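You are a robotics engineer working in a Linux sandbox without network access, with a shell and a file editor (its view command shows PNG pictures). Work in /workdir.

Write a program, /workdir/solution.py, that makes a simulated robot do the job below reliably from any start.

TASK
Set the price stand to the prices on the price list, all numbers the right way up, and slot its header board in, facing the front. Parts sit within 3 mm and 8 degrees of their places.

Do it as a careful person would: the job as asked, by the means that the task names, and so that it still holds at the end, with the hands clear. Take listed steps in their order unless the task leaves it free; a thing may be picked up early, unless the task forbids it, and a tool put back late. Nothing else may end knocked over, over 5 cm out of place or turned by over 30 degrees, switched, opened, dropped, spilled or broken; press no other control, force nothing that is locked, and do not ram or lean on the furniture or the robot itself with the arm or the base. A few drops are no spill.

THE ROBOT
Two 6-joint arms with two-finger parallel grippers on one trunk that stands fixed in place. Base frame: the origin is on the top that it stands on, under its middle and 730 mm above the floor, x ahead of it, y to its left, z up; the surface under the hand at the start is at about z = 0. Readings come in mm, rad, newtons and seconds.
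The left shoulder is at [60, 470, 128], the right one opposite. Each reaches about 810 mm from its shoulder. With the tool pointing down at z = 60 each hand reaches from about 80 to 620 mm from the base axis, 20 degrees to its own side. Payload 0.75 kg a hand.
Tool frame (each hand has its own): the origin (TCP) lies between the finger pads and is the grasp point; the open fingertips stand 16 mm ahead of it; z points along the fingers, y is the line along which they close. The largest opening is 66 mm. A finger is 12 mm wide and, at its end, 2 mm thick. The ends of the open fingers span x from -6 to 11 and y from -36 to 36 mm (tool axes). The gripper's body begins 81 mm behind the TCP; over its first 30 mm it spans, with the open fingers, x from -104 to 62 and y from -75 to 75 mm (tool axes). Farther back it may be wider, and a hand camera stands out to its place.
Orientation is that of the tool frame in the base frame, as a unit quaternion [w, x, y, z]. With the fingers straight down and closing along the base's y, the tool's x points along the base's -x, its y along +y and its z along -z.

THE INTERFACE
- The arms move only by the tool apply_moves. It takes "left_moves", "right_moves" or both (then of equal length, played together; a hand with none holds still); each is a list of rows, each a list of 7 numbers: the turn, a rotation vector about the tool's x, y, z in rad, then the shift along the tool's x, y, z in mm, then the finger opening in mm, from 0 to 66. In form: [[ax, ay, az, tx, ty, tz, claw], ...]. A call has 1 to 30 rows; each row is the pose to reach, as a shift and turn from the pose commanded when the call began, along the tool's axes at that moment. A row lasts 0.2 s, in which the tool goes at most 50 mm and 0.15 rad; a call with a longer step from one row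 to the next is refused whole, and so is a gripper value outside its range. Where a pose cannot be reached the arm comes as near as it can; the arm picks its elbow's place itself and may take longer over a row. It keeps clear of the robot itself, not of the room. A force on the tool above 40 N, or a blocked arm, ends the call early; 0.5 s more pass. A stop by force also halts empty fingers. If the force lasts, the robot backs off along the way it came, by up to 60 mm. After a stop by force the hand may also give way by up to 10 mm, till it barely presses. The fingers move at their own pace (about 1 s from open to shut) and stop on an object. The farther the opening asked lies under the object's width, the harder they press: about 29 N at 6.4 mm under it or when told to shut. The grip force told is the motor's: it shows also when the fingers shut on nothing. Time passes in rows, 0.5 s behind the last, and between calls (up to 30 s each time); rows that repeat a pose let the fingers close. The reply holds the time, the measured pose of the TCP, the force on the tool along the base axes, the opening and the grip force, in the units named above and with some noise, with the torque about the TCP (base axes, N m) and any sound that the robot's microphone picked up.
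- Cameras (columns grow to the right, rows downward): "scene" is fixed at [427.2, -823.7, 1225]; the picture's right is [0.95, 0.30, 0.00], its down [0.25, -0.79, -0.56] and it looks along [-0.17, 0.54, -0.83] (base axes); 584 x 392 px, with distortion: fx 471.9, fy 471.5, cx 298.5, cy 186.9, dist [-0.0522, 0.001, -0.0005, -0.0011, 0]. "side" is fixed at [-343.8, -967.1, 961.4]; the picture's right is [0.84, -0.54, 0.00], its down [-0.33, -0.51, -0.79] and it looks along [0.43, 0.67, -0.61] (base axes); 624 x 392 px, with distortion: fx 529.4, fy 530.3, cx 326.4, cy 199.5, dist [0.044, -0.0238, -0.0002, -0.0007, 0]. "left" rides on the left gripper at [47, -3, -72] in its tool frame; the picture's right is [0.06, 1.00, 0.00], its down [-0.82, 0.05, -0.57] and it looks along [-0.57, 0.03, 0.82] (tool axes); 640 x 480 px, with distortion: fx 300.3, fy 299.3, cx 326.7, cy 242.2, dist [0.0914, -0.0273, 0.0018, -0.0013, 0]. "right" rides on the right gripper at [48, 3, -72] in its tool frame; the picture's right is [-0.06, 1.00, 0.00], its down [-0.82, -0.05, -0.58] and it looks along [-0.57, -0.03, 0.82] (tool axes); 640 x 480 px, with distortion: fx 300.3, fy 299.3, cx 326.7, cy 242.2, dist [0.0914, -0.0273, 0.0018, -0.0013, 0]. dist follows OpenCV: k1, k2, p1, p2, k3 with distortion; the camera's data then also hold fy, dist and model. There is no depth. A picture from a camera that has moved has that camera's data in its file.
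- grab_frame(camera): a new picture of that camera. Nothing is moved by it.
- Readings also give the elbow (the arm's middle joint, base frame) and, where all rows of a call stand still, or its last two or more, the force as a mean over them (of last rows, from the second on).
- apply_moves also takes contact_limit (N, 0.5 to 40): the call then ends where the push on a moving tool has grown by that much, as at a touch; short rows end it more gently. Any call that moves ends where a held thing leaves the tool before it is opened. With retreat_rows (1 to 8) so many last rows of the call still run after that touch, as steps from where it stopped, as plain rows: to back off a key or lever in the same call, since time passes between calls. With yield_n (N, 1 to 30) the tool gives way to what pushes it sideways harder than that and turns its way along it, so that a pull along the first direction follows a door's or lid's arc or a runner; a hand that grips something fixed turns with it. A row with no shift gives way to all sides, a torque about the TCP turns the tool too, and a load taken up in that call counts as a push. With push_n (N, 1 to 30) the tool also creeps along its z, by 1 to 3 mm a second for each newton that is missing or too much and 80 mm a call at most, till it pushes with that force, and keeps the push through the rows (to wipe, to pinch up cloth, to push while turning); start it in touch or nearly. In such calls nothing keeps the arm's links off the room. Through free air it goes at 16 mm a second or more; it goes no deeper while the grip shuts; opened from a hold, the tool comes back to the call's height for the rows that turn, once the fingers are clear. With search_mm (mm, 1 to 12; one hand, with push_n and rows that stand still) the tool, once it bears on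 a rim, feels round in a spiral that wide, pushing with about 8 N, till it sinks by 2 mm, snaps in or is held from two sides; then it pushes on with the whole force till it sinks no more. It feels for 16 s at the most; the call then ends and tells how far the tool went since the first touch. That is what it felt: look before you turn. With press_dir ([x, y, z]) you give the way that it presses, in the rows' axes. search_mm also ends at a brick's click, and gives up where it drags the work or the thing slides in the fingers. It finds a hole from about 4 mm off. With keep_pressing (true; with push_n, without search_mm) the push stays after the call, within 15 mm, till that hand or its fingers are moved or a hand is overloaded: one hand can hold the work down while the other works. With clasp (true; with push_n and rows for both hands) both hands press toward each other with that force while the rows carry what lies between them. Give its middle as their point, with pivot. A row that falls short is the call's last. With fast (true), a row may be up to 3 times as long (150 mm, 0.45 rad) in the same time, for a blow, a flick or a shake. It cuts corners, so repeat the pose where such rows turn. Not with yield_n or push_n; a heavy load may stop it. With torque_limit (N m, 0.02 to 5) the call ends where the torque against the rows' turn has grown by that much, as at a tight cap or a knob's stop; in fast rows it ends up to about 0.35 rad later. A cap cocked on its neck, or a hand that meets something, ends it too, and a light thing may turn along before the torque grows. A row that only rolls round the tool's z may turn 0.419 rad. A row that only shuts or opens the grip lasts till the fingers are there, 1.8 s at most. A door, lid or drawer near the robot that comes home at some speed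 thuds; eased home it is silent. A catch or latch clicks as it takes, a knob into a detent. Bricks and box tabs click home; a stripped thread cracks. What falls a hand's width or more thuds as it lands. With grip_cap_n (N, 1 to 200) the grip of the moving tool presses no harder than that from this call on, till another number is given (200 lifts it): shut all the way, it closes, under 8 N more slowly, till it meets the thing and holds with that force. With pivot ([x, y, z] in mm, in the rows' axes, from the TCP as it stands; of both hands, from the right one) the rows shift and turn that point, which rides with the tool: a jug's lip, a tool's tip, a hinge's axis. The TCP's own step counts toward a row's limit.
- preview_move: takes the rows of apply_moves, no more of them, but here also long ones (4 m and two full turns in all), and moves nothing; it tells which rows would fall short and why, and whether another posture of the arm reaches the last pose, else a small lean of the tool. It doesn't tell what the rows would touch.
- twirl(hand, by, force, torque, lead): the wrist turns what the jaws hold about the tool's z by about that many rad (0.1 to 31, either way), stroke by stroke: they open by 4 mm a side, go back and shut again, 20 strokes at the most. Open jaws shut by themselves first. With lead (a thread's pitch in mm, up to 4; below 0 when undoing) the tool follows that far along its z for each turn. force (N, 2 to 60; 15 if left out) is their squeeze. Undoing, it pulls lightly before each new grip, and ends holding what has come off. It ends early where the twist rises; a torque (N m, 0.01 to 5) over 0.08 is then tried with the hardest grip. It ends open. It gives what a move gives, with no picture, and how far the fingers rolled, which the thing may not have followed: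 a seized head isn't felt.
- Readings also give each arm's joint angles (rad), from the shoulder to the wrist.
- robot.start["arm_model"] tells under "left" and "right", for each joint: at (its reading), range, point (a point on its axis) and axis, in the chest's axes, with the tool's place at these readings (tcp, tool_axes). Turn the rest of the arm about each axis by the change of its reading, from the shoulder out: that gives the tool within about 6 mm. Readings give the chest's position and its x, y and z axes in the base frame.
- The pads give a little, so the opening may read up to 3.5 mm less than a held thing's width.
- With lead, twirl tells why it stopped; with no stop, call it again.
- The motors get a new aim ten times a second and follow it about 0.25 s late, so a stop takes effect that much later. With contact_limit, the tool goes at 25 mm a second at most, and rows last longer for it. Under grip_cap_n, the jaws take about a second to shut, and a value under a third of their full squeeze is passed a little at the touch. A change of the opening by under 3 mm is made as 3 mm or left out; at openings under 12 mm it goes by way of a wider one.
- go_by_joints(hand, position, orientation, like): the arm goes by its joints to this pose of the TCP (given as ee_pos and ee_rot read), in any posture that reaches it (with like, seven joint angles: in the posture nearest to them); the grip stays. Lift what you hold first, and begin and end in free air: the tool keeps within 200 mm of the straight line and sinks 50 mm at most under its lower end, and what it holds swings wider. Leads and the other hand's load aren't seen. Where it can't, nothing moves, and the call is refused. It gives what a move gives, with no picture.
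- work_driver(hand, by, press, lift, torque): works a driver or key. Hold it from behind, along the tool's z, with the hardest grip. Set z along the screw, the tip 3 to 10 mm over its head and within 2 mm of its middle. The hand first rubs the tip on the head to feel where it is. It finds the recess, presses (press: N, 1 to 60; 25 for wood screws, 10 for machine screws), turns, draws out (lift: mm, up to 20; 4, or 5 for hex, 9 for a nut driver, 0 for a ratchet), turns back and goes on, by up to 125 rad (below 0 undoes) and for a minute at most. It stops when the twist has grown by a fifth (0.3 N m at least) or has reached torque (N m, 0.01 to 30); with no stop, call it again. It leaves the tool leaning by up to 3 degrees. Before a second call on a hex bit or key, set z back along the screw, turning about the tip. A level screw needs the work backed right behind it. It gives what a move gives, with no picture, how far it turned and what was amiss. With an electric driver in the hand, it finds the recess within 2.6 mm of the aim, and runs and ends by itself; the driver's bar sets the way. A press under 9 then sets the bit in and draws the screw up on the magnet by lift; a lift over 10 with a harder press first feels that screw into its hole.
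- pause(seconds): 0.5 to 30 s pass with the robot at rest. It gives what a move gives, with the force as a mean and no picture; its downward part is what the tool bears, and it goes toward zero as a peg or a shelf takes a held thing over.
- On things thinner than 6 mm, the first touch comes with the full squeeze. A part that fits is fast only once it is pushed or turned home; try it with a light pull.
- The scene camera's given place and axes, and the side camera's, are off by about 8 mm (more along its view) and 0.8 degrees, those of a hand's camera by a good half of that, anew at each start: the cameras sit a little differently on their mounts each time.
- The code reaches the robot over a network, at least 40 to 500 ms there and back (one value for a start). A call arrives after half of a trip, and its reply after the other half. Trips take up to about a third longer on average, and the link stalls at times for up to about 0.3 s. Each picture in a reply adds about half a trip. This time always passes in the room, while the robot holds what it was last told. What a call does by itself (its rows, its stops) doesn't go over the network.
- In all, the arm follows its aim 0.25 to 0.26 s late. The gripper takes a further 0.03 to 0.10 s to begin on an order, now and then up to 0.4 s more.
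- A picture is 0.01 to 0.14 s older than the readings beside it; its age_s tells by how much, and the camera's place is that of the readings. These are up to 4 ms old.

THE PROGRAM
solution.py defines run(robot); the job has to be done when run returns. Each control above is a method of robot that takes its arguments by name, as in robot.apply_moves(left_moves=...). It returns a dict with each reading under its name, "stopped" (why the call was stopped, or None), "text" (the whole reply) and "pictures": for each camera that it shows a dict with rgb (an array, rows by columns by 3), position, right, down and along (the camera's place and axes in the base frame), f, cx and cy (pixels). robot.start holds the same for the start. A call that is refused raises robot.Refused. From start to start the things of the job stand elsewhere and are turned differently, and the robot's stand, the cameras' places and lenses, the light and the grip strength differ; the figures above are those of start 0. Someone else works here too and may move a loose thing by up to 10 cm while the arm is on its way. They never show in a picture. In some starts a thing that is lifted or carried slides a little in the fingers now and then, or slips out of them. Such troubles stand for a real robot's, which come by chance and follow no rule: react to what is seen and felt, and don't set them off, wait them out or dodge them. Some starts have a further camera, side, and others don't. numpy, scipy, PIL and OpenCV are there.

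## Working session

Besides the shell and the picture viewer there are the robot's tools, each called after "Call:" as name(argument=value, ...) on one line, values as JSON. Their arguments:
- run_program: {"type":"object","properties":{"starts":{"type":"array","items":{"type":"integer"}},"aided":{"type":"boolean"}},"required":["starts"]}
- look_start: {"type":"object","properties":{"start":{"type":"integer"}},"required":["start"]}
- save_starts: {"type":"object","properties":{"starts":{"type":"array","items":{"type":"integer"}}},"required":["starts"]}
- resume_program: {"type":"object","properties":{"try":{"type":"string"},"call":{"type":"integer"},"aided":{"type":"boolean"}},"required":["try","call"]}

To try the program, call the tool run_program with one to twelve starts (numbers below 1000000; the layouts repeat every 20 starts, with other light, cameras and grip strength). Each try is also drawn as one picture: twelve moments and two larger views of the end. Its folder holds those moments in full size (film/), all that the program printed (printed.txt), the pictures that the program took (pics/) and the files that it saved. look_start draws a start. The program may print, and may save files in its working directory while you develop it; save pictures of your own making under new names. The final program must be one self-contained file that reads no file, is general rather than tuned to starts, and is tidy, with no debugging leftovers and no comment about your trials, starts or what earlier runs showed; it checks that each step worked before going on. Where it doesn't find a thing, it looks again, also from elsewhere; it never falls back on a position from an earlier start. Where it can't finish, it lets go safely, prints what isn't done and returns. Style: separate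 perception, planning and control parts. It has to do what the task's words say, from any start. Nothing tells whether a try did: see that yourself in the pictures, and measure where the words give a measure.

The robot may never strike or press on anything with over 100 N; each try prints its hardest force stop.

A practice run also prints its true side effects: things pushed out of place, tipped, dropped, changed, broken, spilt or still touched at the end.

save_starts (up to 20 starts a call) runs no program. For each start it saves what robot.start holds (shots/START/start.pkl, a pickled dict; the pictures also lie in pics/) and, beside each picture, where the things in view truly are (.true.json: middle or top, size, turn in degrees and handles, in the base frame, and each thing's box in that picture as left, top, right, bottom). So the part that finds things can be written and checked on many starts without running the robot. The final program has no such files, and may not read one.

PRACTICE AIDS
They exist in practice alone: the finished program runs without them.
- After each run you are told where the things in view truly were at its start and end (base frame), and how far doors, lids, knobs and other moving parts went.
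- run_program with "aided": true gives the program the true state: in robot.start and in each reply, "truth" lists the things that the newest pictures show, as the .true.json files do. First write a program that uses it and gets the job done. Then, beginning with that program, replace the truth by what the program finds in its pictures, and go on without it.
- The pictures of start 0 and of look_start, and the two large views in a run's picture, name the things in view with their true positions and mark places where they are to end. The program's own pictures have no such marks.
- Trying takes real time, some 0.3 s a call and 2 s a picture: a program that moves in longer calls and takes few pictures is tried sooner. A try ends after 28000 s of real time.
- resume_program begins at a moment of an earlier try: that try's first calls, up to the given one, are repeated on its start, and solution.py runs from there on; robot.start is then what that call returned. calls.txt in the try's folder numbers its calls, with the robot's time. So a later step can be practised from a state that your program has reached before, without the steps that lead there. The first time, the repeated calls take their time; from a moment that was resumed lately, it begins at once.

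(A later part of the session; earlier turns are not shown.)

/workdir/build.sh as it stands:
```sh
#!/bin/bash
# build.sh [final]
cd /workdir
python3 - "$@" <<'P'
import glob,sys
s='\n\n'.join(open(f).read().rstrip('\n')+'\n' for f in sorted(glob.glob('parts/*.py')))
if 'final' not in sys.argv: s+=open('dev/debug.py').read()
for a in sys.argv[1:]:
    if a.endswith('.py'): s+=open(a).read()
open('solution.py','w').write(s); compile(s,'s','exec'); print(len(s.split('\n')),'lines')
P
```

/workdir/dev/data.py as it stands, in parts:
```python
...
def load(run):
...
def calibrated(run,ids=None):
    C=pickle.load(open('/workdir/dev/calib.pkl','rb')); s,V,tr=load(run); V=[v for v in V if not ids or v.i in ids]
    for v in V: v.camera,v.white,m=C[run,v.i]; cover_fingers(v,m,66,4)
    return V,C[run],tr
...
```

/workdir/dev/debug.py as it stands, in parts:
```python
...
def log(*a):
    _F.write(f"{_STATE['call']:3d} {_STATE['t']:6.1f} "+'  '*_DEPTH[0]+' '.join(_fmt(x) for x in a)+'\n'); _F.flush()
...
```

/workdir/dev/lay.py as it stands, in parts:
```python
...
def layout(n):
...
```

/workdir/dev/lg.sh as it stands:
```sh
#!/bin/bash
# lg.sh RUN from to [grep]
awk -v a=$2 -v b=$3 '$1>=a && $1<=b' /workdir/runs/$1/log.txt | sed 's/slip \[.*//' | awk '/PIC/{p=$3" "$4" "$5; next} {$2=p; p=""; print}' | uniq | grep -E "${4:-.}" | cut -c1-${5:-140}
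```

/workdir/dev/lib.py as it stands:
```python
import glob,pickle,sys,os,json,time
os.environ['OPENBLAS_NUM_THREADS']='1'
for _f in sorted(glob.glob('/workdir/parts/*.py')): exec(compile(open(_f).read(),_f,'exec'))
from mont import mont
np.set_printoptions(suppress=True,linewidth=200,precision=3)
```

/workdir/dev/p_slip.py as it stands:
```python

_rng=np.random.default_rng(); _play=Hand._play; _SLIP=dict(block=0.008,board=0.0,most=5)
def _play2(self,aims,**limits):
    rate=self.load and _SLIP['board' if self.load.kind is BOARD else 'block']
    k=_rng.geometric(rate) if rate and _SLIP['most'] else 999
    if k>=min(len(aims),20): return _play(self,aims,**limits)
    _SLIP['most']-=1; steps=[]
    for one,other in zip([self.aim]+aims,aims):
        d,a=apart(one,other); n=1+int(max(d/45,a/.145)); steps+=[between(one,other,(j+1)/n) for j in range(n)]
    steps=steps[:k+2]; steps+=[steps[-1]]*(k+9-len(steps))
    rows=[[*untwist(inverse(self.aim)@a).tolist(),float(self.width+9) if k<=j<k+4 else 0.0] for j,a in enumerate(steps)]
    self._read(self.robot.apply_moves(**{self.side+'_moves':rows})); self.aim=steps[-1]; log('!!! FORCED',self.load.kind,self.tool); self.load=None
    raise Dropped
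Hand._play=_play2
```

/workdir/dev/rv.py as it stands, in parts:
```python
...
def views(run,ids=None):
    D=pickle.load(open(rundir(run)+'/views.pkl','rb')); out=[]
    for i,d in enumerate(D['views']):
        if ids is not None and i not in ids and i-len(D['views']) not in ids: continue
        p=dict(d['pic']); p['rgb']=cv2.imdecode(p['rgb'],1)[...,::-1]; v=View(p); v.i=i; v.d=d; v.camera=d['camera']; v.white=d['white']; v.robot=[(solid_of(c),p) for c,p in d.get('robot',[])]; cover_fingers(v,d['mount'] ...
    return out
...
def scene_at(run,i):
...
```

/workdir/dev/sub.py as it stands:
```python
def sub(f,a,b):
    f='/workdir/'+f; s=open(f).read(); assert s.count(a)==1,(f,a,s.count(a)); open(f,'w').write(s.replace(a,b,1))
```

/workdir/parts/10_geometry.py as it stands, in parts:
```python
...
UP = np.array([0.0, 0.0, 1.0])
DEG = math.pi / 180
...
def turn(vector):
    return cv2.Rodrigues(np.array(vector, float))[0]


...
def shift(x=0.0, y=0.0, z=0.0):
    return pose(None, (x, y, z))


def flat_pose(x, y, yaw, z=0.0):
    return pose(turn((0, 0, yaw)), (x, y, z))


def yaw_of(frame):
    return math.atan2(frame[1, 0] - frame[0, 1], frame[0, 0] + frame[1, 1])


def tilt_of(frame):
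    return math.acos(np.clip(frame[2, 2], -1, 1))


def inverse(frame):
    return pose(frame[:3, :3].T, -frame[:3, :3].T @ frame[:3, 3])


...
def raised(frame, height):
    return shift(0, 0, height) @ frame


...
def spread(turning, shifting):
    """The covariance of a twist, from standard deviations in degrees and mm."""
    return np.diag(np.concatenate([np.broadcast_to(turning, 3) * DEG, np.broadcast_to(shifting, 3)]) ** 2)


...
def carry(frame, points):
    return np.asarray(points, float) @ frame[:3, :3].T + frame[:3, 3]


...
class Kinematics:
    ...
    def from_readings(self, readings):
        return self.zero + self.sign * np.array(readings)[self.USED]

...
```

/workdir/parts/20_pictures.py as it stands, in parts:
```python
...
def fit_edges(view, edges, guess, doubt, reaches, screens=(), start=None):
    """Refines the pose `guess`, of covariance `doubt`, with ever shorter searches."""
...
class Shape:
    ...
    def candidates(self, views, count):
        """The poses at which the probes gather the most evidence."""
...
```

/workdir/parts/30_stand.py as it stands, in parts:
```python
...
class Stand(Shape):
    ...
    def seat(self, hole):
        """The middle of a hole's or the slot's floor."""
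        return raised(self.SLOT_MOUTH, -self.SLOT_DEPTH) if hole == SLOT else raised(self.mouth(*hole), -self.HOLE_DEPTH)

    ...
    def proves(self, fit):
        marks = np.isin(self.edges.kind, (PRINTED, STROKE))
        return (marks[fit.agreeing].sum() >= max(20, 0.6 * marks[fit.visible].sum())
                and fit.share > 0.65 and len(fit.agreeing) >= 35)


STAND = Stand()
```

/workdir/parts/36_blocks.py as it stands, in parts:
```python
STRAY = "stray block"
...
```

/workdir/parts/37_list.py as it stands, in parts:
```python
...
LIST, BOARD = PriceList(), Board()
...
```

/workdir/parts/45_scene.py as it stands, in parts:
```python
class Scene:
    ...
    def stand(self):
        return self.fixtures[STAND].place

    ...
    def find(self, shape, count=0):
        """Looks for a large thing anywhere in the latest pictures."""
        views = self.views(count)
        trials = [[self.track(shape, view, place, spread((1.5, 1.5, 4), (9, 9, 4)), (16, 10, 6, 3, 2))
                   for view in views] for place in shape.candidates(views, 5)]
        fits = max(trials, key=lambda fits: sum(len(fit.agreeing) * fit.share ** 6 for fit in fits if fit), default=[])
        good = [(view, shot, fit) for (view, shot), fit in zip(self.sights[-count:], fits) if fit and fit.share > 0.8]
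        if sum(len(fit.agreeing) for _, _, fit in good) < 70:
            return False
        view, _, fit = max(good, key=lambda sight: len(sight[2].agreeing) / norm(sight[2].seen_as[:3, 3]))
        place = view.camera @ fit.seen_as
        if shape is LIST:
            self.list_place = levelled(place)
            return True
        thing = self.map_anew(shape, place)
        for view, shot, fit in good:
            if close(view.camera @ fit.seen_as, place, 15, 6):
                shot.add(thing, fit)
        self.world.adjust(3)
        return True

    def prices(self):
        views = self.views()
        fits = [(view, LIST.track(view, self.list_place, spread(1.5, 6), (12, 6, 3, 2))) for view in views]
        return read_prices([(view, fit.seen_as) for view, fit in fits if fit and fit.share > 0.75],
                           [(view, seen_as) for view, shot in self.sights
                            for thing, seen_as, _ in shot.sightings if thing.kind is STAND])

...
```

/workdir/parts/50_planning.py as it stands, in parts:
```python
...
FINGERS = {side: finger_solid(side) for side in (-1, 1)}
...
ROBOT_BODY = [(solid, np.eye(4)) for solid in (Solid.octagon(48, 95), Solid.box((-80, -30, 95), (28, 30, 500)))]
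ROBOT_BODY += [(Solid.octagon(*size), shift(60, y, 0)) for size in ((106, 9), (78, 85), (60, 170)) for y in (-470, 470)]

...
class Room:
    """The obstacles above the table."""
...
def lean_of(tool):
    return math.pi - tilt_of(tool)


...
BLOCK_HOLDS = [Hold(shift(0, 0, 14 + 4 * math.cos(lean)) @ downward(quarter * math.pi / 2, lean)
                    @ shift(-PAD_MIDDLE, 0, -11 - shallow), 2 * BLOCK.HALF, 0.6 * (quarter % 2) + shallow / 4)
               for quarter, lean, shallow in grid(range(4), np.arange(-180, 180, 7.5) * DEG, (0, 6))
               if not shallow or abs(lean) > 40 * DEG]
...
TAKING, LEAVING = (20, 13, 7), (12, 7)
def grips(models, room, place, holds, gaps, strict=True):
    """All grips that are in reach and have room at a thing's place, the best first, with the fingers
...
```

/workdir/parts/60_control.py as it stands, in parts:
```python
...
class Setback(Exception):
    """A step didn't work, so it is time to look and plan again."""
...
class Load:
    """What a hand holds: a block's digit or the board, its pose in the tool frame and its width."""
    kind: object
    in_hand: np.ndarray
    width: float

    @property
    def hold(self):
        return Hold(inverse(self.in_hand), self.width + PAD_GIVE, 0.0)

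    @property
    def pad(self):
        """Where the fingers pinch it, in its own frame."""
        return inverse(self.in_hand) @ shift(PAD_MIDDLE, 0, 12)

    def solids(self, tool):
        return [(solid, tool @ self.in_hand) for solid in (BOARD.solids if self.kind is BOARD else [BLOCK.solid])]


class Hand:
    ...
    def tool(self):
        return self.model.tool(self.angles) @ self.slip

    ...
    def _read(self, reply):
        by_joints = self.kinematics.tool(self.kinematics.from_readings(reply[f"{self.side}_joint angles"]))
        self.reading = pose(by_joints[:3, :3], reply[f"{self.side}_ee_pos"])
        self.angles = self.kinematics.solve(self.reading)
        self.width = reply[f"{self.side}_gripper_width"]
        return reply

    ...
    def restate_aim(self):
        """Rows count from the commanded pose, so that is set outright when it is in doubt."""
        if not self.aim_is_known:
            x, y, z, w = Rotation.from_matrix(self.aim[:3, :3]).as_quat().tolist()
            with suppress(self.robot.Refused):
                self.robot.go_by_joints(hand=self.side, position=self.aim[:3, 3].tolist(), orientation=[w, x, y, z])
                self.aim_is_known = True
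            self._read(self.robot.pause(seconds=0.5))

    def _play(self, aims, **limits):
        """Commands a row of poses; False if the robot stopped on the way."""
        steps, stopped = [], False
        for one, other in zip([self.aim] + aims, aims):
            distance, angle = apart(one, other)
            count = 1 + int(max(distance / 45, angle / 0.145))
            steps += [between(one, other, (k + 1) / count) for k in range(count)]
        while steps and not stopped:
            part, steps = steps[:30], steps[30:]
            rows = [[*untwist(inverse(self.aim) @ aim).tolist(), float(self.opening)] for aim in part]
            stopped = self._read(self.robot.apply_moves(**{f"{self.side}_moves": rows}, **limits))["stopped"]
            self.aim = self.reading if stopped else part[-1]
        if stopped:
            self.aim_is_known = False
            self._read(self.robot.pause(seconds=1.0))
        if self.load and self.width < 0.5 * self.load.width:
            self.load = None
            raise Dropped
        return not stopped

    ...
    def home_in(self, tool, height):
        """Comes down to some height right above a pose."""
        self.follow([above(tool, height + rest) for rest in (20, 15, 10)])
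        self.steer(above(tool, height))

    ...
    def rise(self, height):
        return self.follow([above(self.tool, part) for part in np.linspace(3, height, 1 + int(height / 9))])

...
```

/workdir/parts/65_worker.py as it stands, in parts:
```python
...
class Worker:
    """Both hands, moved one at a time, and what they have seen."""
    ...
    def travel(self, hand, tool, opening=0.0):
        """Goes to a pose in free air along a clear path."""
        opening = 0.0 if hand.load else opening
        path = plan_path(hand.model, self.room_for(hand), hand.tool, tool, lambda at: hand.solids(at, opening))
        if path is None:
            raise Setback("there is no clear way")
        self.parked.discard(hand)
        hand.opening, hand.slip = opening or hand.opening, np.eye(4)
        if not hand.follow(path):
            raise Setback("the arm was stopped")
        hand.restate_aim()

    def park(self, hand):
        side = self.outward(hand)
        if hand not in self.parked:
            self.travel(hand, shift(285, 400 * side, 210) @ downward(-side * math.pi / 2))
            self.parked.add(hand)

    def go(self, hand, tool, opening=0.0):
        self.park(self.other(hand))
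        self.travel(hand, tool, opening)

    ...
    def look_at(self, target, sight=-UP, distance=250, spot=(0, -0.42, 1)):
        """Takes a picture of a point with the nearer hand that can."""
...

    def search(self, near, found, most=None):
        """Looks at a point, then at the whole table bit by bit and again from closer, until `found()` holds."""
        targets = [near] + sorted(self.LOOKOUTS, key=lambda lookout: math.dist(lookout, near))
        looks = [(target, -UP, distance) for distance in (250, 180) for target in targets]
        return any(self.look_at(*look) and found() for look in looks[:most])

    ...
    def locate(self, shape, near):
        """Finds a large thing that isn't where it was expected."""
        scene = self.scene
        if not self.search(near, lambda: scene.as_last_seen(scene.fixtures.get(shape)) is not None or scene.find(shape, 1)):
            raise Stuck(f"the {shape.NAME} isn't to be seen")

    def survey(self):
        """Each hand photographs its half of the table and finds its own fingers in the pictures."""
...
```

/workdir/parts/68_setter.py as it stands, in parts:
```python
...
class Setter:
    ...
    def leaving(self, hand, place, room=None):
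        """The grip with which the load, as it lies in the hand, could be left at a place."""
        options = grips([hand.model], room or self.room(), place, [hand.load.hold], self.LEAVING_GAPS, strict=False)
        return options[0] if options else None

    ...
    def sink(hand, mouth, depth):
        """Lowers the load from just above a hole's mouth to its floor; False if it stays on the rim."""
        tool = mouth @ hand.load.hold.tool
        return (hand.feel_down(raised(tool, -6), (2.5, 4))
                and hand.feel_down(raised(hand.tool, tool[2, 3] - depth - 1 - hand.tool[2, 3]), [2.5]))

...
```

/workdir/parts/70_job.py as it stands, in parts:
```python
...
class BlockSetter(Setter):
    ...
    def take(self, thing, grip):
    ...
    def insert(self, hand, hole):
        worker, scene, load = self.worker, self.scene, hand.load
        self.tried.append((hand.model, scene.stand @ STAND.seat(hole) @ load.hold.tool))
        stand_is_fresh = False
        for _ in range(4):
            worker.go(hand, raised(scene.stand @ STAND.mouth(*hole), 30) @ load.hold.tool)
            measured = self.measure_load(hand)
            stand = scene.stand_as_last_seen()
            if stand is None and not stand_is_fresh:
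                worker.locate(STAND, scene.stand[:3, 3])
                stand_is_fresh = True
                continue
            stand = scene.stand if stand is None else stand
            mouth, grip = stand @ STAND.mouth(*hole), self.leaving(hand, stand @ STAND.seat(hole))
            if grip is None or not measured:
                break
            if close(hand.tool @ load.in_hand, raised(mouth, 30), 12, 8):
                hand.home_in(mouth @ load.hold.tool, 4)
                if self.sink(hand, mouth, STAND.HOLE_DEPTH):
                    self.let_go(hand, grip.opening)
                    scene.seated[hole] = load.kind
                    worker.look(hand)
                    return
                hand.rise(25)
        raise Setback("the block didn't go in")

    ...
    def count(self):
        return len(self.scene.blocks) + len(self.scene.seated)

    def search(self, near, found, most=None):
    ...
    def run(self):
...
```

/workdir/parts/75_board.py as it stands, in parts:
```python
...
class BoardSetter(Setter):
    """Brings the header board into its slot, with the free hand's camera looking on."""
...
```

```bash
cd /workdir && cat > /tmp/e3.py <<'E'
import sys; sys.path.insert(0,'/workdir/dev')
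from sub import sub
sub('parts/50_planning.py','for size in ((106, 9), (78, 85), (60, 170))','for size in ((108, 78), (69, 170))')
sub('parts/60_control.py','''        by_joints = self.kinematics.tool(self.kinematics.from_readings(reply[f"{self.side}_joint angles"]))
''','''        self.joints = [float(angle) for angle in reply[f"{self.side}_joint angles"]]
        by_joints = self.kinematics.tool(self.kinematics.from_readings(self.joints))
''')
sub('parts/60_control.py','''        if not self.aim_is_known:
            x, y, z, w = Rotation.from_matrix(self.aim[:3, :3]).as_quat().tolist()
            with suppress(self.robot.Refused):
                self.robot.go_by_joints(hand=self.side, position=self.aim[:3, 3].tolist(), orientation=[w, x, y, z])
                self.aim_is_known = True
            self._read(self.robot.pause(seconds=0.5))
''','''        x, y, z, w = Rotation.from_matrix(self.aim[:3, :3]).as_quat().tolist()
        with suppress(self.robot.Refused):
            self.robot.go_by_joints(hand=self.side, position=self.aim[:3, 3].tolist(), orientation=[w, x, y, z],
                                    like=self.joints)
            self.aim_is_known = True
        self._read(self.robot.pause(seconds=0.5))
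''')
sub('parts/60_control.py','''        """Commands a row of poses; False if the robot stopped on the way."""''','''        """Commands a row of poses; False if the robot stopped or fell short."""''')
sub('parts/60_control.py','''            stopped = self._read(self.robot.apply_moves(**{f"{self.side}_moves": rows}, **limits))["stopped"]
''','''            reply = self._read(self.robot.apply_moves(**{f"{self.side}_moves": rows}, **limits))
            stopped = reply["stopped"] or "out of reach" in reply["text"]
''')
sub('parts/65_worker.py','''        opening = 0.0 if hand.load else opening
''','''        if not hand.aim_is_known:
            hand.rise(25)
            hand.restate_aim()
        opening = 0.0 if hand.load else opening
''')
sub('parts/65_worker.py','''            raise Setback("the arm was stopped")
        hand.restate_aim()
''','''            raise Setback("the arm was stopped")
''')
sub('parts/60_control.py','''    def solids(self, tool):
        return [(solid, tool @ self.in_hand)''','''    @property
    def bare_foot(self):
        """How far it stands out below the fingertips."""
        return carry(inverse(self.in_hand), FINGERS[1].corners)[:, 2].min()

    def solids(self, tool):
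        return [(solid, tool @ self.in_hand)''')
sub('parts/70_job.py','''            stand = scene.stand if stand is None else stand
            mouth, grip = stand @ STAND.mouth(*hole), self.leaving(hand, stand @ STAND.seat(hole))
''','''            mouth = (scene.stand if stand is None else stand) @ STAND.mouth(*hole)
            depth = np.clip(load.bare_foot, 5, STAND.HOLE_DEPTH)
            grip = self.leaving(hand, raised(scene.stand @ STAND.mouth(*hole), -depth))
''')
sub('parts/70_job.py','self.sink(hand, mouth, STAND.HOLE_DEPTH)','self.sink(hand, mouth, depth)')
sub('dev/p_slip.py',"""; log('!!! FORCED',self.load.kind,self.tool); self.load=None
""","""; log('!!! FORCED',self.load.kind,self.tool,self.width)
    if self.width>.5*self.load.width: return _play(self,aims[k:],**limits)
    self.load=None; self.aim=self.reading; self.aim_is_known=False
""")
E
python3 /tmp/e3.py; cd dev; cat > t40.py <<'E'
from lay import *
for n in (0,4):
    S,M,s,T=layout(n); S.table.cluttered[:]=False
    t=min(S.blocks,key=lambda t:math.dist(t.place[:2,3],(60,-470)))
    for dx in (0,-6):
      for yaw in (0,25,45,70):
        g=grips(M,Room(S.solids([t])),shift(dx)@t.place@flat_pose(0,0,yaw*DEG),BLOCK_HOLDS,TAKING); print(n,t.place[:2,3],dx,yaw,len(g),[(round(float(x.cost),1),round(lean_of(x.hold.tool)/DEG)) for x in g[:4]])
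E
python3 t40.py; cd ..; for r in 400 401 402 408; do echo == $r; grep -E "FORCED|map_stray|choose = \[<stray|set_down|Setback" runs/019_start$r/log.txt | grep -v "< set_down" | cut -c1-3,11-175 | sed 's/  */ /g; s/= None <[^s].*/NO/' | head -22; done
```

```text
0 [ 184. -419.] 0 0 16 [(1.5, 22), (1.5, 30), (1.8, 30), (2.2, 30)]
0 [ 184. -419.] 0 25 4 [(0.9, 15), (1.1, 22), (1.4, 30), (1.9, 37)]
0 [ 184. -419.] 0 45 5 [(0.8, 15), (1.1, 22), (1.4, 30), (1.6, 7)]
0 [ 184. -419.] 0 70 3 [(0.9, 15), (1.1, 22), (1.4, 30)]
0 [ 184. -419.] -6 0 1 [(4.9, 45)]
0 [ 184. -419.] -6 25 3 [(1.2, 22), (2.2, 30), (2.6, 37)]
0 [ 184. -419.] -6 45 4 [(0.9, 15), (1.1, 22), (1.4, 30), (2.6, 37)]
0 [ 184. -419.] -6 70 3 [(0.9, 15), (1.1, 22), (1.5, 30)]
4 [ 135. -174.] 0 0 63 [(0.0, 0), (0.0, 0), (0.1, 7), (0.1, 7)]
4 [ 135. -174.] 0 25 58 [(0.0, 0), (0.0, 0), (0.1, 7), (0.1, 7)]
4 [ 135. -174.] 0 45 53 [(0.0, 0), (0.1, 7), (0.1, 8), (0.1, 7)]
4 [ 135. -174.] 0 70 48 [(0.0, 0), (0.1, 7), (0.1, 8), (0.2, 15)]
4 [ 135. -174.] -6 0 65 [(0.0, 0), (0.0, 0), (0.1, 7), (0.1, 7)]
4 [ 135. -174.] -6 25 58 [(0.0, 0), (0.0, 0), (0.1, 7), (0.1, 7)]
4 [ 135. -174.] -6 45 58 [(0.0, 0), (0.1, 7), (0.1, 8), (0.1, 7)]
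4 [ 135. -174.] -6 70 48 [(0.0, 0), (0.1, 7), (0.1, 8), (0.2, 15)]
== 400
 55 !!! Setback the block didn't go in
 55 > set_down left P(152.0,-96.0,0.0 yaw-78.9 tilt0.0)
 56 !!! FORCED 8 P(188.1,-95.9,107.2 yaw102.2 tilt150.0)
118 !!! FORCED 8 P(392.3,-127.6,102.3 yaw101.1 tilt179.3)
126 < map_stray [202.1, -99.5, 14.0] 3 = None <stray block P(222.9,-99.6,17.9 yaw-77.3 tilt0.2)> cpu1.5
132 < map_stray [353.6, -163.5, 48.0] 3 = None <stray block P(355.0,-160.9,36.5 yaw-77.0 tilt0.1)> cpu1.6
132 < choose = [<stray block P(222.9,-99.6,17.9 yaw-77.3 tilt0.2)> None T(G(R P(-2.4,0.0,29.0 yaw-0.0 tilt180.0) o42.0 c0.04) o34.0 c0.19 via P(152.0,-96.0,0.0 yaw0.0 t
139 > set_down right P(152.0,-96.0,0.0 yaw0.0 tilt0.0)
140 !!! FORCED stray block P(290.9,-190.0,149.6 yaw-24.9 tilt179.6)
148 < map_stray [274.6, -297.9, 14.0] 3 = None <stray block P(286.4,-302.2,10.6 yaw-100.5 tilt90.0)> cpu1.9
154 < map_stray [265.5, -209.7, 30.0] 3 = None <stray block P(286.4,-302.2,10.6 yaw-100.5 tilt90.0)> cpu2.1
154 < choose = [<stray block P(355.0,-160.9,36.5 yaw-77.0 tilt0.1)> None T(G(R P(-2.4,0.0,29.0 yaw-0.0 tilt180.0) o42.0 c0.12) o34.0 c0.30 via P(408.0,-256.0,0.0 yaw180
161 > set_down right P(408.0,-256.0,0.0 yaw180.0 tilt0.0)
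168 < choose = [<stray block P(286.4,-302.2,10.6 yaw-100.5 tilt90.0)> None T(G(R P(8.6,0.0,24.4 yaw180.0 tilt142.5) o42.0 c2.47) o34.0 c3.80 via P(280.0,-288.0,0.0 yaw-
175 > set_down right P(280.0,-288.0,0.0 yaw-90.0 tilt0.0)
209 !!! FORCED 7 P(251.8,-156.6,59.4 yaw101.4 tilt179.3)
217 < map_stray [250.6, -151.3, 30.0] 3 = None <stray block P(261.2,-153.1,21.4 yaw-70.1 tilt55.6)> cpu1.6
217 < choose = [<stray block P(261.2,-153.1,21.4 yaw-70.1 tilt55.6)> None T(G(R P(0.0,13.7,27.2 yaw-90.0 tilt135.0) o35.0 c3.28) o34.0 c7.25 via P(184.0,-192.0,0.0 yaw9
224 !!! FORCED stray block P(241.4,-134.0,66.7 yaw-158.3 tilt151.7)
232 < map_stray [241.7, -151.0, 30.0] 3 = None <stray block P(258.2,-148.7,29.1 yaw-85.1 tilt90.0)> cpu1.8
232 < choose = [<stray block P(258.2,-148.7,29.1 yaw-85.1 tilt90.0)> None T(G(R P(0.0,9.5,22.9 yaw-90.0 tilt135.0) o42.0 c2.43) o34.0 c4.92 via P(184.0,-192.0,0.0 yaw90
239 > set_down right P(184.0,-192.0,0.0 yaw90.0 tilt0.0)
== 401
 38 !!! FORCED 0 P(332.9,217.6,84.4 yaw118.3 tilt169.3)
 46 < map_stray [355.5, 217.6, 14.0] 3 = None <stray block P(342.5,214.0,10.7 yaw-72.6 tilt90.3)> cpu2.0
 46 < choose = [<stray block P(342.5,214.0,10.7 yaw-72.6 tilt90.3)> None T(G(L P(-0.0,-7.3,25.0 yaw-90.0 tilt127.5) o42.0 c1.95) o34.0 c4.99 via P(344.0,224.0,0.0 yaw18
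 53 > set_down left P(344.0,224.0,0.0 yaw180.0 tilt0.0)
175 !!! FORCED 0 P(288.6,54.3,48.9 yaw-4.7 tilt173.3)
185 < map_stray [264.5, 55.0, 40.0] 3 NO
191 < map_stray [257.3, -34.9, 58.0] 3 NO
203 < map_stray [269.7, 9.2, 48.0] 3 NO
253 !!! FORCED 8 P(345.2,0.5,56.3 yaw175.2 tilt171.9)
261 < map_stray [344.9, -1.6, 48.0] 3 = None <stray block P(344.7,0.4,27.3 yaw175.3 tilt0.4)> cpu1.6
267 < map_stray [259.0, -39.2, 58.0] 3 = None <stray block P(344.7,0.4,27.3 yaw175.3 tilt0.4)> cpu2.0
267 < choose = [<stray block P(344.7,0.4,27.3 yaw175.3 tilt0.4)> None T(G(L P(3.8,0.0,28.6 yaw180.0 tilt172.5) o29.0 c0.89) o34.0 c1.18 via P(184.0,0.0,0.0 yaw0.0 tilt0
276 > set_down left P(184.0,0.0,0.0 yaw0.0 tilt0.0)
345 > set_down right P(184.0,-32.0,0.0 yaw90.0 tilt0.0)
397 < map_stray [84.2, -250.5, 14.0] 3 = None <stray block P(68.9,-269.1,11.5 yaw-52.7 tilt90.1)> cpu1.7
397 < choose = [<stray block P(68.9,-269.1,11.5 yaw-52.7 tilt90.1)> None T(G(R P(6.1,-0.0,26.3 yaw-0.0 tilt135.0) o42.0 c1.83) o34.0 c3.66 via P(88.0,-256.0,0.0 yaw0.
397 < choose = [<stray block P(68.9,-269.1,11.5 yaw-52.7 tilt90.1)> None T(G(R P(6.1,-0.0,26.3 yaw-0.0 tilt135.0) o42.0 c1.83) o34.0 c3.66 via P(88.0,-256.0,0.0 yaw0.0 
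405 > set_down right P(88.0,-256.0,0.0 yaw0.0 tilt0.0)
421 > set_down right P(88.0,-64.0,0.0 yaw0.0 tilt0.0)
== 402
 58 !!! FORCED 6 P(298.2,-47.5,60.4 yaw99.7 tilt173.0)
 68 < map_stray [376.1, 56.3, 70.0] 3 NO
 83 < map_stray [397.4, 14.8, 14.0] 3 NO
 95 !!! FORCED 1 P(333.0,20.4,84.7 yaw100.4 tilt172.9)
103 < map_stray [398.1, 37.6, 14.0] 3 NO
109 < map_stray [309.0, 29.7, 58.0] 3 = None <stray block P(322.0,21.7,56.4 yaw172.1 tilt90.3)> cpu2.2
109 < choose = [<stray block P(322.0,21.7,56.4 yaw172.1 tilt90.3)> None T(G(L P(8.6,0.0,24.4 yaw180.0 tilt142.5) o42.0 c2.47) o34.0 c4.03 via P(216.0,160.0,0.0 yaw-90.0
118 > set_down left P(216.0,160.0,0.0 yaw-90.0 tilt0.0)
133 !!! FORCED 0 P(348.8,17.1,108.7 yaw83.0 tilt174.5)
141 < map_stray [392.4, 34.5, 14.0] 3 NO
149 < map_stray [353.8, -84.9, 58.0] 3 NO
160 < map_stray [446.1, 85.3, 14.0] 3 = None <stray block P(449.1,80.8,25.4 yaw-117.0 tilt158.2)> cpu2.1
168 < map_stray [430.1, 48.2, 14.0] 3 = None <stray block P(449.1,80.8,25.4 yaw-117.0 tilt158.2)> cpu2.4
175 < map_stray [266.7, -103.7, 40.0] 3 = None <stray block P(449.1,80.8,25.4 yaw-117.0 tilt158.2)> cpu1.8
175 < choose = [<stray block P(449.1,80.8,25.4 yaw-117.0 tilt158.2)> None T(G(L P(0.0,9.5,5.1 yaw-90.0 tilt45.0) o42.0 c1.19) o34.0 c8.64 via P(344.0,306.0,11.0 yaw180.
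183 > set_down left P(344.0,306.0,11.0 yaw180.0 tilt90.0)
199 < map_stray [343.8, 321.8, 14.0] 3 = None <stray block P(344.1,306.1,10.8 yaw179.7 tilt90.0)> cpu1.8
199 < choose = [<stray block P(344.1,306.1,10.8 yaw179.7 tilt90.0)> None T(G(L P(0.0,9.5,22.9 yaw-90.0 tilt135.0) o42.0 c2.46) o34.0 c4.87 via P(344.0,320.0,0.0 yaw-45.
207 > set_down left P(344.0,320.0,0.0 yaw-45.0 tilt0.0)
271 !!! FORCED 2 P(269.4,132.5,95.4 yaw17.2 tilt174.5)
301 !!! FORCED 3 P(242.3,-25.0,47.8 yaw99.5 tilt179.2)
310 < map_stray [257.8, -103.6, 40.0] 3 NO
== 408
 38 !!! FORCED 3 P(327.4,70.0,76.5 yaw-105.3 tilt166.6)
 46 < map_stray [384.6, 29.1, 14.0] 3 NO
 52 < map_stray [310.6, 153.0, 14.0] 3 = None <stray block P(309.8,149.4,25.7 yaw178.2 tilt158.2)> cpu2.0
 52 < choose = [<stray block P(309.8,149.4,25.7 yaw178.2 tilt158.2)> None T(G(L P(0.0,12.3,-1.2 yaw-90.0 tilt37.5) o42.0 c2.45) o34.0 c11.81 via P(376.0,238.0,11.0 yaw0
 59 > set_down left P(376.0,238.0,11.0 yaw0.0 tilt90.0)
 75 < map_stray [376.7, 222.3, 14.0] 3 = None <stray block P(376.6,238.0,10.7 yaw-0.4 tilt90.0)> cpu1.9
 75 < choose = [<stray block P(376.6,238.0,10.7 yaw-0.4 tilt90.0)> None T(G(L P(0.0,9.5,22.9 yaw-90.0 tilt135.0) o42.0 c2.46) o34.0 c4.87 via P(376.0,224.0,0.0 yaw0.0 t
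 82 > set_down left P(376.0,224.0,0.0 yaw0.0 tilt0.0)
 93 !!! Setback the block has gone
166 !!! FORCED 2 P(246.5,-84.2,44.7 yaw-93.8 tilt165.2)
178 < map_stray [291.2, -167.9, 40.0] 3 NO
255 !!! FORCED 7 P(153.4,-237.2,54.8 yaw158.0 tilt179.6)
263 < map_stray [177.0, -246.9, 14.0] 3 = None <stray block P(163.5,-243.2,10.9 yaw51.1 tilt89.9)> cpu1.7
263 < choose = [<stray block P(163.5,-243.2,10.9 yaw51.1 tilt89.9)> None T(G(R P(-9.5,0.0,22.9 yaw-0.0 tilt135.0) o42.0 c1.84) o34.0 c3.69 via P(120.0,-256.0,0.0 yaw135
271 > set_down right P(120.0,-256.0,0.0 yaw135.0 tilt0.0)
354 > set_down left P(184.0,32.0,0.0 yaw180.0 tilt0.0)
393 < map_stray [242.6, -174.8, 30.0] 3 NO
401 < map_stray [453.9, -31.3, 14.0] 3 NO
407 < map_stray [449.0, -91.9, 14.0] 3 NO
414 < map_stray [439.8, -154.0, 14.0] 3 NO
423 < map_stray [448.1, -112.7, 14.0] 3 NO
431 < map_stray [440.0, -176.9, 14.0] 3 NO
```

```bash
cd /workdir/dev && ./lg.sh 019_start400 56 70 'PIC|suspects' 120; ./lg.sh 019_start408 431 520 'map_stray|choose|FORCED' 150; python3 rv.py 019_start400 2 0.9 17 18
```

```text
60 PIC 17 right sees price stand 2 6 5 0 4
62 PIC 18 right sees price stand 2 1 8 9 0 7
69 PIC 19 right sees price stand header board
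431  < map_stray [440.0, -176.9, 14.0] 3 = None <0 P(184.2,30.7,0.0 yaw-179.9 tilt0.0)> cpu1.4
437  < map_stray [387.6, -184.9, 58.0] 3 = None <0 P(184.2,30.7,0.0 yaw-179.9 tilt0.0)> cpu1.8
437  < choose = None
439  < choose = None
446  < map_stray [414.1, 135.5, 14.0] 3 = None <stray block P(407.1,146.4,10.8 yaw146.2 tilt89.7)> cpu1.5
446  < choose = [<stray block P(407.1,146.4,10.8 yaw146.2 tilt89.7)> None T(G(L P(11.0,-0.0,16.4 yaw180.0 tilt90.0) o42.0 c0.09) o34.0 c3.74 via P(417
446  < choose = [<stray block P(407.1,146.4,10.8 yaw146.2 tilt89.7)> None T(G(L P(11.0,-0.0,16.4 yaw180.0 tilt90.0) o42.0 c0.09) o34.0 c3.74 via P(417
468  < map_stray [408.8, 160.7, 14.0] 3 = None <stray block P(418.9,169.9,10.4 yaw43.4 tilt89.9)> cpu1.6
468  < choose = [<stray block P(418.9,169.9,10.4 yaw43.4 tilt89.9)> None T(G(L P(9.5,0.0,22.9 yaw180.0 tilt135.0) o42.0 c1.85) o34.0 c3.67 via P(408.0
477  !!! FORCED stray block P(402.0,155.2,43.3 yaw-135.4 tilt147.6)
486  < map_stray [410.4, 164.7, 14.0] 3 = None <stray block P(422.1,172.3,10.7 yaw-112.9 tilt90.0)> cpu1.8
486  < choose = [<stray block P(422.1,172.3,10.7 yaw-112.9 tilt90.0)> None T(G(L P(7.3,-0.0,25.0 yaw-0.0 tilt127.5) o42.0 c1.33) o34.0 c3.77 via P(408
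494  !!! FORCED stray block P(406.3,164.8,61.7 yaw89.0 tilt127.5)
502  < map_stray [428.6, 223.7, 14.0] 3 = None <stray block P(425.6,222.2,25.5 yaw125.3 tilt157.8)> cpu1.7
502  < choose = [<stray block P(425.6,222.2,25.5 yaw125.3 tilt157.8)> None T(G(L P(0.0,7.3,3.0 yaw90.0 tilt52.5) o42.0 c1.44) o34.0 c8.13 via P(430.1,
```

View /workdir/v/a.png

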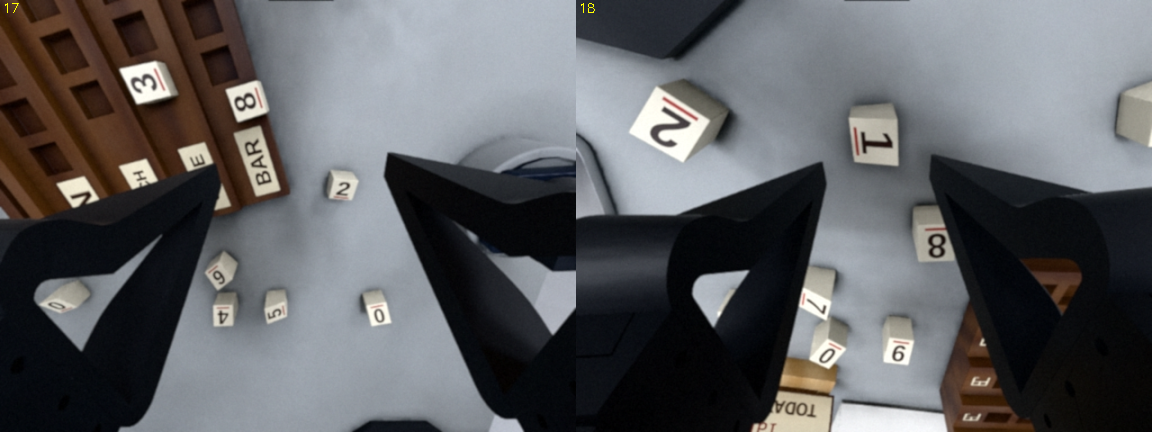

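```bash
cd /workdir && cat > /tmp/e4.py <<'E'
import sys; sys.path.insert(0,'/workdir/dev')
from sub import sub
sub('parts/70_job.py','''        return len(self.scene.blocks) + len(self.scene.seated)
''','''        """How many blocks of use are accounted for."""
        return sum(thing.kind in (STRAY, *self.prices.values()) for thing in self.scene.blocks) + len(self.scene.seated)
''')
E
python3 /tmp/e4.py; cat > dev/p_resume.py <<'E'

_PRICES={(0,0):0,(0,1):7,(0,2):2,(1,0):0,(1,1):2,(1,2):3,(2,0):0,(2,1):6,(2,2):8,(3,0):0,(3,1):8,(3,2):0,(3,3):1}
def _begin(robot):
    resumed=robot.start.get('time_s',1)>0
    if resumed:
        log('keys',str(list(robot.start)))
        s=dict(robot.start); s.update(robot.pause(seconds=.5)); s['pictures']={k:robot.grab_frame(camera=k)['pictures'][k] for k in('left','right')}; robot.start=s
    W=Worker(robot)
    if resumed: W.scene.seated=dict(_PRICES)
    W.survey(); return W
def _run(robot):
    W=_begin(robot)
    try: BoardSetter(W).run()
    except Stuck as e: print('stuck',e)
    for h in W.hands: W.park(h)
E
cat > dev/p_bdrop.py <<'E'

_SLIP.update(block=0,board=.035,most=9)
def _run(robot):
    W=_begin(robot); B=BoardSetter(W)
    with suppress(Dropped):
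        B.take(); hand=next(h for h in W.hands if h.load); a=hand.tool
        while True:
            W.go(hand,raised(W.scene.stand@STAND.SLOT_MOUTH,32)@hand.load.hold.tool); hand.home_in(W.scene.stand@STAND.SLOT_MOUTH@hand.load.hold.tool,6); W.go(hand,raised(a,10))
    hand=min(W.hands,key=lambda h:h.width); near=hand.tool[:3,3]*(1,1,0)+20*UP; k=len(_VIEWS)
    W.look_at(near,-UP,300)
    c=[x for x in _STATE['last']['truth'] if x['name']=='header board'] or [x for x in robot.grab_frame(camera='scene')['truth'] if x['name']=='header board']
    c=c[0]
    for a in (0,120,240): W.look_at(np.array(c['centre']),turn((0,0,a*DEG))@(.5,0,-.87),250)
    _pk.dump([(c['centre'],dict(c,near=near),list(range(k,len(_VIEWS))))],open('drops.pkl','wb'))
E
./build.sh dev/p_slip.py dev/p_resume.py dev/p_bdrop.py; for r in 303 305 306 307; do grep "choose = None" runs/018_start$r/log.txt; done;  for r in 401 408; do grep "choose = None" runs/019_start$r/log.txt | tail -1; done; sed -n '245,248p' runs/018_start306/calls.txt | cut -c1-100
```

```text
2776 lines
284  651.5 < choose = None 
252  533.0 < choose = None 
254  536.3   < choose = None 
254  536.3   < choose = None 
256  540.1   < choose = None 
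282  606.0 < choose = None 
247  525.3 < choose = None 
274  666.8 < choose = None 
452 1031.3 < choose = None 
569 1329.1 < choose = None 
245 520.6 s grab_frame
246 525.3 s apply_moves
247 525.3 s grab_frame
248 530.6 s apply_moves
```

Call:
resume_program(try="018_start306", call=246, aided=true)

```text
start 306: the program ran to its end; ended at 854 s after 124 calls; force stops 0; side effects: none; picture: runs/021_start306/film.png
truly, at the start (base frame, mm): price stand middle [343.0, 0.0, 28.0], turned -102.0 degrees; number two block middle [134.0, -284.0, 16.0], turned -105.0 degrees; number seven block middle [299.0, -226.0, 16.0], turned 2.0 degrees; number zero block middle [190.0, -271.0, 16.0], turned -105.0 degrees; number three block middle [388.0, 311.0, 16.0], turned -60.0 degrees; number two block middle [286.0, 181.0, 16.0], turned 139.0 degrees; number zero block middle [113.0, -96.0, 16.0], turned 0.0 degrees; number eight block middle [452.0, 177.0, 16.0], turned -88.0 degrees; number six block middle [180.0, 152.0, 16.0], turned -18.0 degrees; number zero block middle [101.0, 270.0, 16.0], turned 19.0 degrees; number one block middle [163.0, -120.0, 16.0], turned -18.0 degrees; number zero block middle [398.0, 235.0, 16.0], turned -168.0 degrees; number eight block middle [173.0, -59.0, 16.0], turned -60.0 degrees; number zero block middle [355.0, -226.0, 16.0], turned -110.0 degrees; header board middle [436.0, -271.0, 39.0], turned -89.0 degrees; number four block middle [285.0, 225.0, 16.0], turned -2.0 degrees
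truly, at the end (base frame, mm): price stand middle [343.0, 0.0, 28.0], turned -102.0 degrees; number two block middle [258.0, 10.0, 25.0], turned -102.0 degrees; number seven block middle [253.0, -21.0, 25.0], turned -102.0 degrees; number zero block middle [246.0, -52.0, 25.0], turned -102.0 degrees; number three block middle [305.0, 0.0, 34.0], turned -101.0 degrees; number two block middle [299.0, -30.0, 34.0], turned -102.0 degrees; number zero block middle [387.0, -80.0, 52.0], turned -102.0 degrees; number eight block middle [393.0, -50.0, 52.0], turned -101.0 degrees; number six block middle [346.0, -40.0, 43.0], turned -102.0 degrees; number zero block middle [340.0, -70.0, 43.0], turned -101.0 degrees; number one block middle [406.0, 10.0, 52.0], turned -102.0 degrees; number zero block middle [400.0, -20.0, 52.0], turned -101.0 degrees; number eight block middle [352.0, -10.0, 43.0], turned -102.0 degrees; number zero block middle [293.0, -61.0, 34.0], turned -102.0 degrees; header board middle [436.0, -271.0, 39.0], turned -89.0 degrees; number five block middle [225.0, 225.0, 16.0], turned -87.0 degrees
ne 2765, in _run
    W=_begin(robot); B=BoardSetter(W)
  File "solution.py", line 2756, in _begin
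    W.survey(); return W
    ~~~~~~~~^^
  File "solution.py", line 2667, in g
    try: r=f(self,*a,**k)
           ~^^^^^^^^^^^^^
  File "solution.py", line 2171, in survey
    self.locate(shape, self.LOOKOUTS.mean(0))
    ~~~~~~~~~~~^^^^^^^^^^^^^^^^^^^^^^^^^^^^^^
  File "solution.py", line 2667, in g
    try: r=f(self,*a,**k)
           ~^^^^^^^^^^^^^
  File "solution.py", line 2144, in locate
    raise Stuck(f"the {shape.NAME} isn't to be seen")
<run_path>.Stuck: the price list isn't to be seen
```

```bash
cd /workdir/dev && ./lg.sh 021_start306 0 36 'PIC|find|!!!|REMARK' 150; python3 rv.py 021_start306 4 0.5 0 1 2 3 4 5 6 7 8 9 10 11
```

```text
11 PIC 0 right . follow r P(285.0,-290.0,210.0 yaw-90.0 tilt180.0) err [-0.3, -0.8, -0.8] 0.20 F [-4.0, -6.0, -4.0] w 65.90
13 PIC 1 right . follow r P(285.0,-180.0,210.0 yaw-90.0 tilt180.0) err [0.3, 0.1, -0.5] 0.24 F [-4.0, -8.0, -4.0] w 65.90
15 PIC 2 right . follow r P(285.0,-80.0,230.0 yaw-90.0 tilt180.0) err [-0.6, -0.5, -0.5] 0.27 F [-6.0, -11.0, -6.0] w 65.90
17 PIC 3 right . follow r P(270.0,-60.0,240.0 yaw-171.4 tilt168.5) err [0.5, 0.0, 0.0] 0.11 F [7.0, 13.0, 5.0] w 65.90
19 PIC 4 right . follow r P(270.0,-270.0,240.0 yaw-171.4 tilt168.5) err [-0.4, 1.8, 0.3] 0.21 F [4.0, 6.0, 3.0] w 65.90
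20 PIC 5 right sees 9
24 PIC 6 left . follow l P(285.0,290.0,210.0 yaw90.0 tilt180.0) err [-0.2, 0.2, 0.0] 0.22 F [-5.0, 6.0, -4.0] w 65.90
26 PIC 7 left . follow l P(285.0,180.0,210.0 yaw90.0 tilt180.0) err [-0.7, -0.1, -0.8] 0.27 F [-5.0, 8.0, -4.0] w 65.90
28 PIC 8 left . follow l P(285.0,80.0,230.0 yaw90.0 tilt180.0) err [-0.9, 0.1, -0.5] 0.28 F [-5.0, 9.0, -4.0] w 65.90
30 PIC 9 left . follow l P(270.0,60.0,240.0 yaw171.4 tilt168.5) err [0.7, 0.4, -0.3] 0.09 F [6.0, -14.0, 6.0] w 65.90
32 PIC 10 left . follow l P(270.0,270.0,240.0 yaw171.4 tilt168.5) err [-0.5, -1.0, 1.3] 0.26 F [5.0, -7.0, 4.0] w 65.90
33 PIC 11 left sees 5 4
33  < find price stand = True cpu3.0
33  < find price list = False cpu1.3
35 PIC 12 left sees
35  < find price list 1 = False
```

View /workdir/v/a.png

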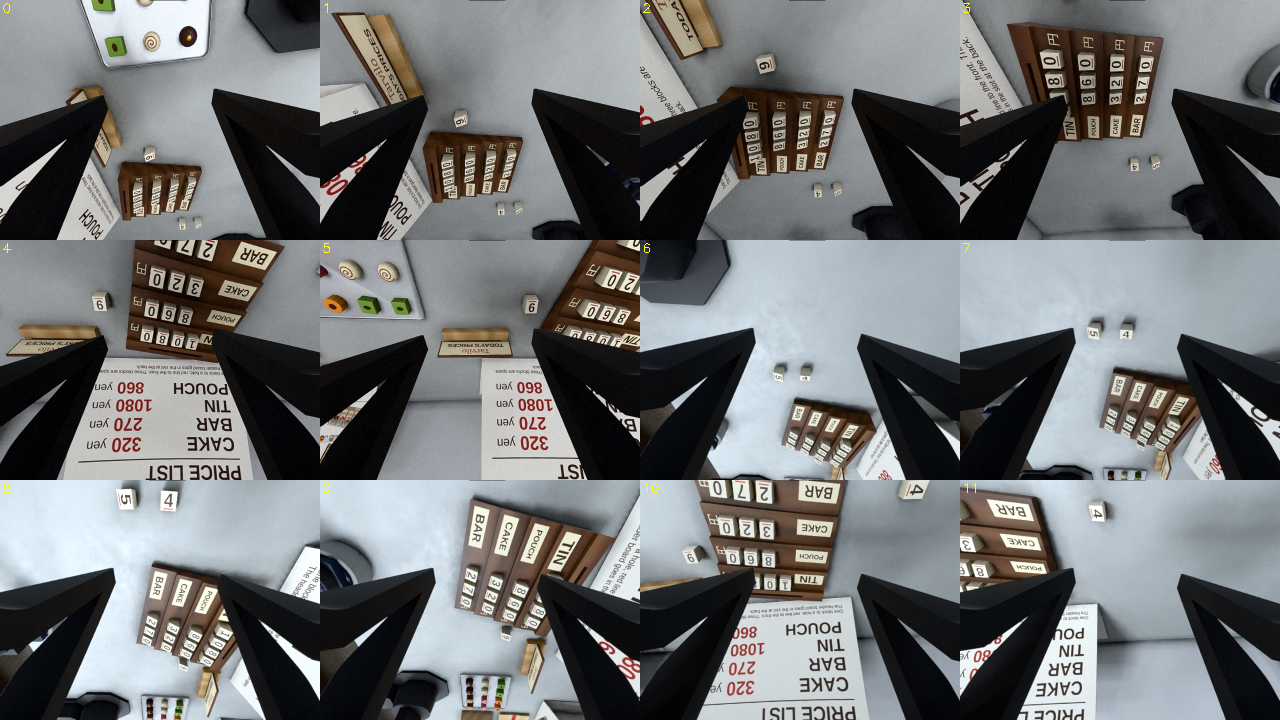

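```bash
cd /workdir/dev && cat > t41.py <<'E'
from rv import *
def P(a): return f'({a[0,3]:.0f},{a[1,3]:.0f},{a[2,3]:.0f} yaw{yaw_of(a)/DEG:.0f} t{tilt_of(a)/DEG:.1f})'
print('true',P(scene_at('018_start306',30)[0].list_place),P(scene_at('018_start306',30)[0].stand))
S,M,d=scene_at('021_start306',12); print(P(S.stand))
V=views('021_start306',list(range(12)))
for key in('then','camera'):
    for v in V: v.camera=v.d[key]
    for c in LIST.candidates(V,5):
        out=[]
        for v in V:
            scr=[(s,inverse(c)@w,1.0) for s,w in S.solids()+v.robot]
            f=fit_edges(v,LIST.edges,inverse(v.camera)@c,spread((1.5,1.5,4),(9,9,4)),(16,10,6,3,2),scr)
            if len(f.visible)>50: out.append((v.i,len(f.agreeing),len(f.visible),bool(LIST.proves(f))))
        print(key,P(c),out)
E
python3 t41.py
```

```text
true (508,-45,0 yaw-91 t0.0) (341,1,0 yaw-101 t0.0)
(338,20,0 yaw-99 t0.0)
then (468,-28,0 yaw-128 t0.0) [(4, 11, 58, False), (5, 17, 90, False)]
then (532,4,0 yaw-88 t0.0) [(4, 53, 62, False), (5, 21, 71, False), (10, 29, 62, False)]
then (568,-8,0 yaw-132 t0.0) [(5, 10, 76, False)]
then (496,-12,0 yaw-124 t0.0) [(4, 15, 51, False), (5, 15, 78, False)]
then (452,-40,0 yaw-92 t0.0) [(5, 20, 76, False)]
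camera (488,-44,0 yaw-92 t0.0) [(4, 32, 75, False), (5, 80, 82, True), (10, 67, 67, True)]
camera (524,-16,0 yaw-112 t0.0) [(4, 20, 104, False), (5, 18, 84, False), (10, 16, 84, False)]
camera (468,-48,0 yaw-80 t0.0) [(4, 50, 71, True), (5, 80, 82, True), (10, 42, 62, False)]
camera (544,-12,0 yaw-124 t0.0) [(4, 21, 87, False), (5, 14, 84, False), (10, 20, 83, False)]
camera (460,-68,0 yaw-68 t0.0) [(4, 48, 70, False), (5, 38, 79, False), (10, 12, 70, False)]
```

```bash
cd /workdir && cat > /tmp/e5.py <<'E'
import sys; sys.path.insert(0,'/workdir/dev')
from sub import sub
sub('parts/45_scene.py','''        """Looks for a large thing anywhere in the latest pictures."""
        views = self.views(count)
        trials''','''        """Looks for a large thing anywhere in the latest pictures, together and then one by one."""
        sights = self.sights[-len(self.views(count)):]
        return self._find_in(shape, sights) or (len(sights) > 1 and any(self._find_in(shape, [one]) for one in sights))

    def _find_in(self, shape, sights):
        views = [view for view, _ in sights]
        trials''')
sub('parts/45_scene.py','zip(self.sights[-count:], fits)','zip(sights, fits)')
sub('parts/65_worker.py','def search(self, near, found, most=None):','def search(self, near, found, most=None, sight=-UP):')
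sub('parts/65_worker.py','looks = [(target, -UP, distance)','looks = [(target, sight, distance)')
sub('parts/65_worker.py','''is not None or scene.find(shape, 1)):
''','''is not None or scene.find(shape, 1),
                           sight=-shape.FACE):
''')
sub('dev/p_resume.py','''    if resumed: W.scene.seated=dict(_PRICES)
''','''    if resumed:
        W.scene.seated=dict(_PRICES); f=W.scene.find
        W.scene.find=lambda shape,*a:(shape is STAND and not a and f(shape) and f(shape),f(shape,*a))[1]
''')
E
python3 /tmp/e5.py; ./build.sh dev/p_slip.py dev/p_resume.py dev/p_bdrop.py
```

```text
2783 lines
```

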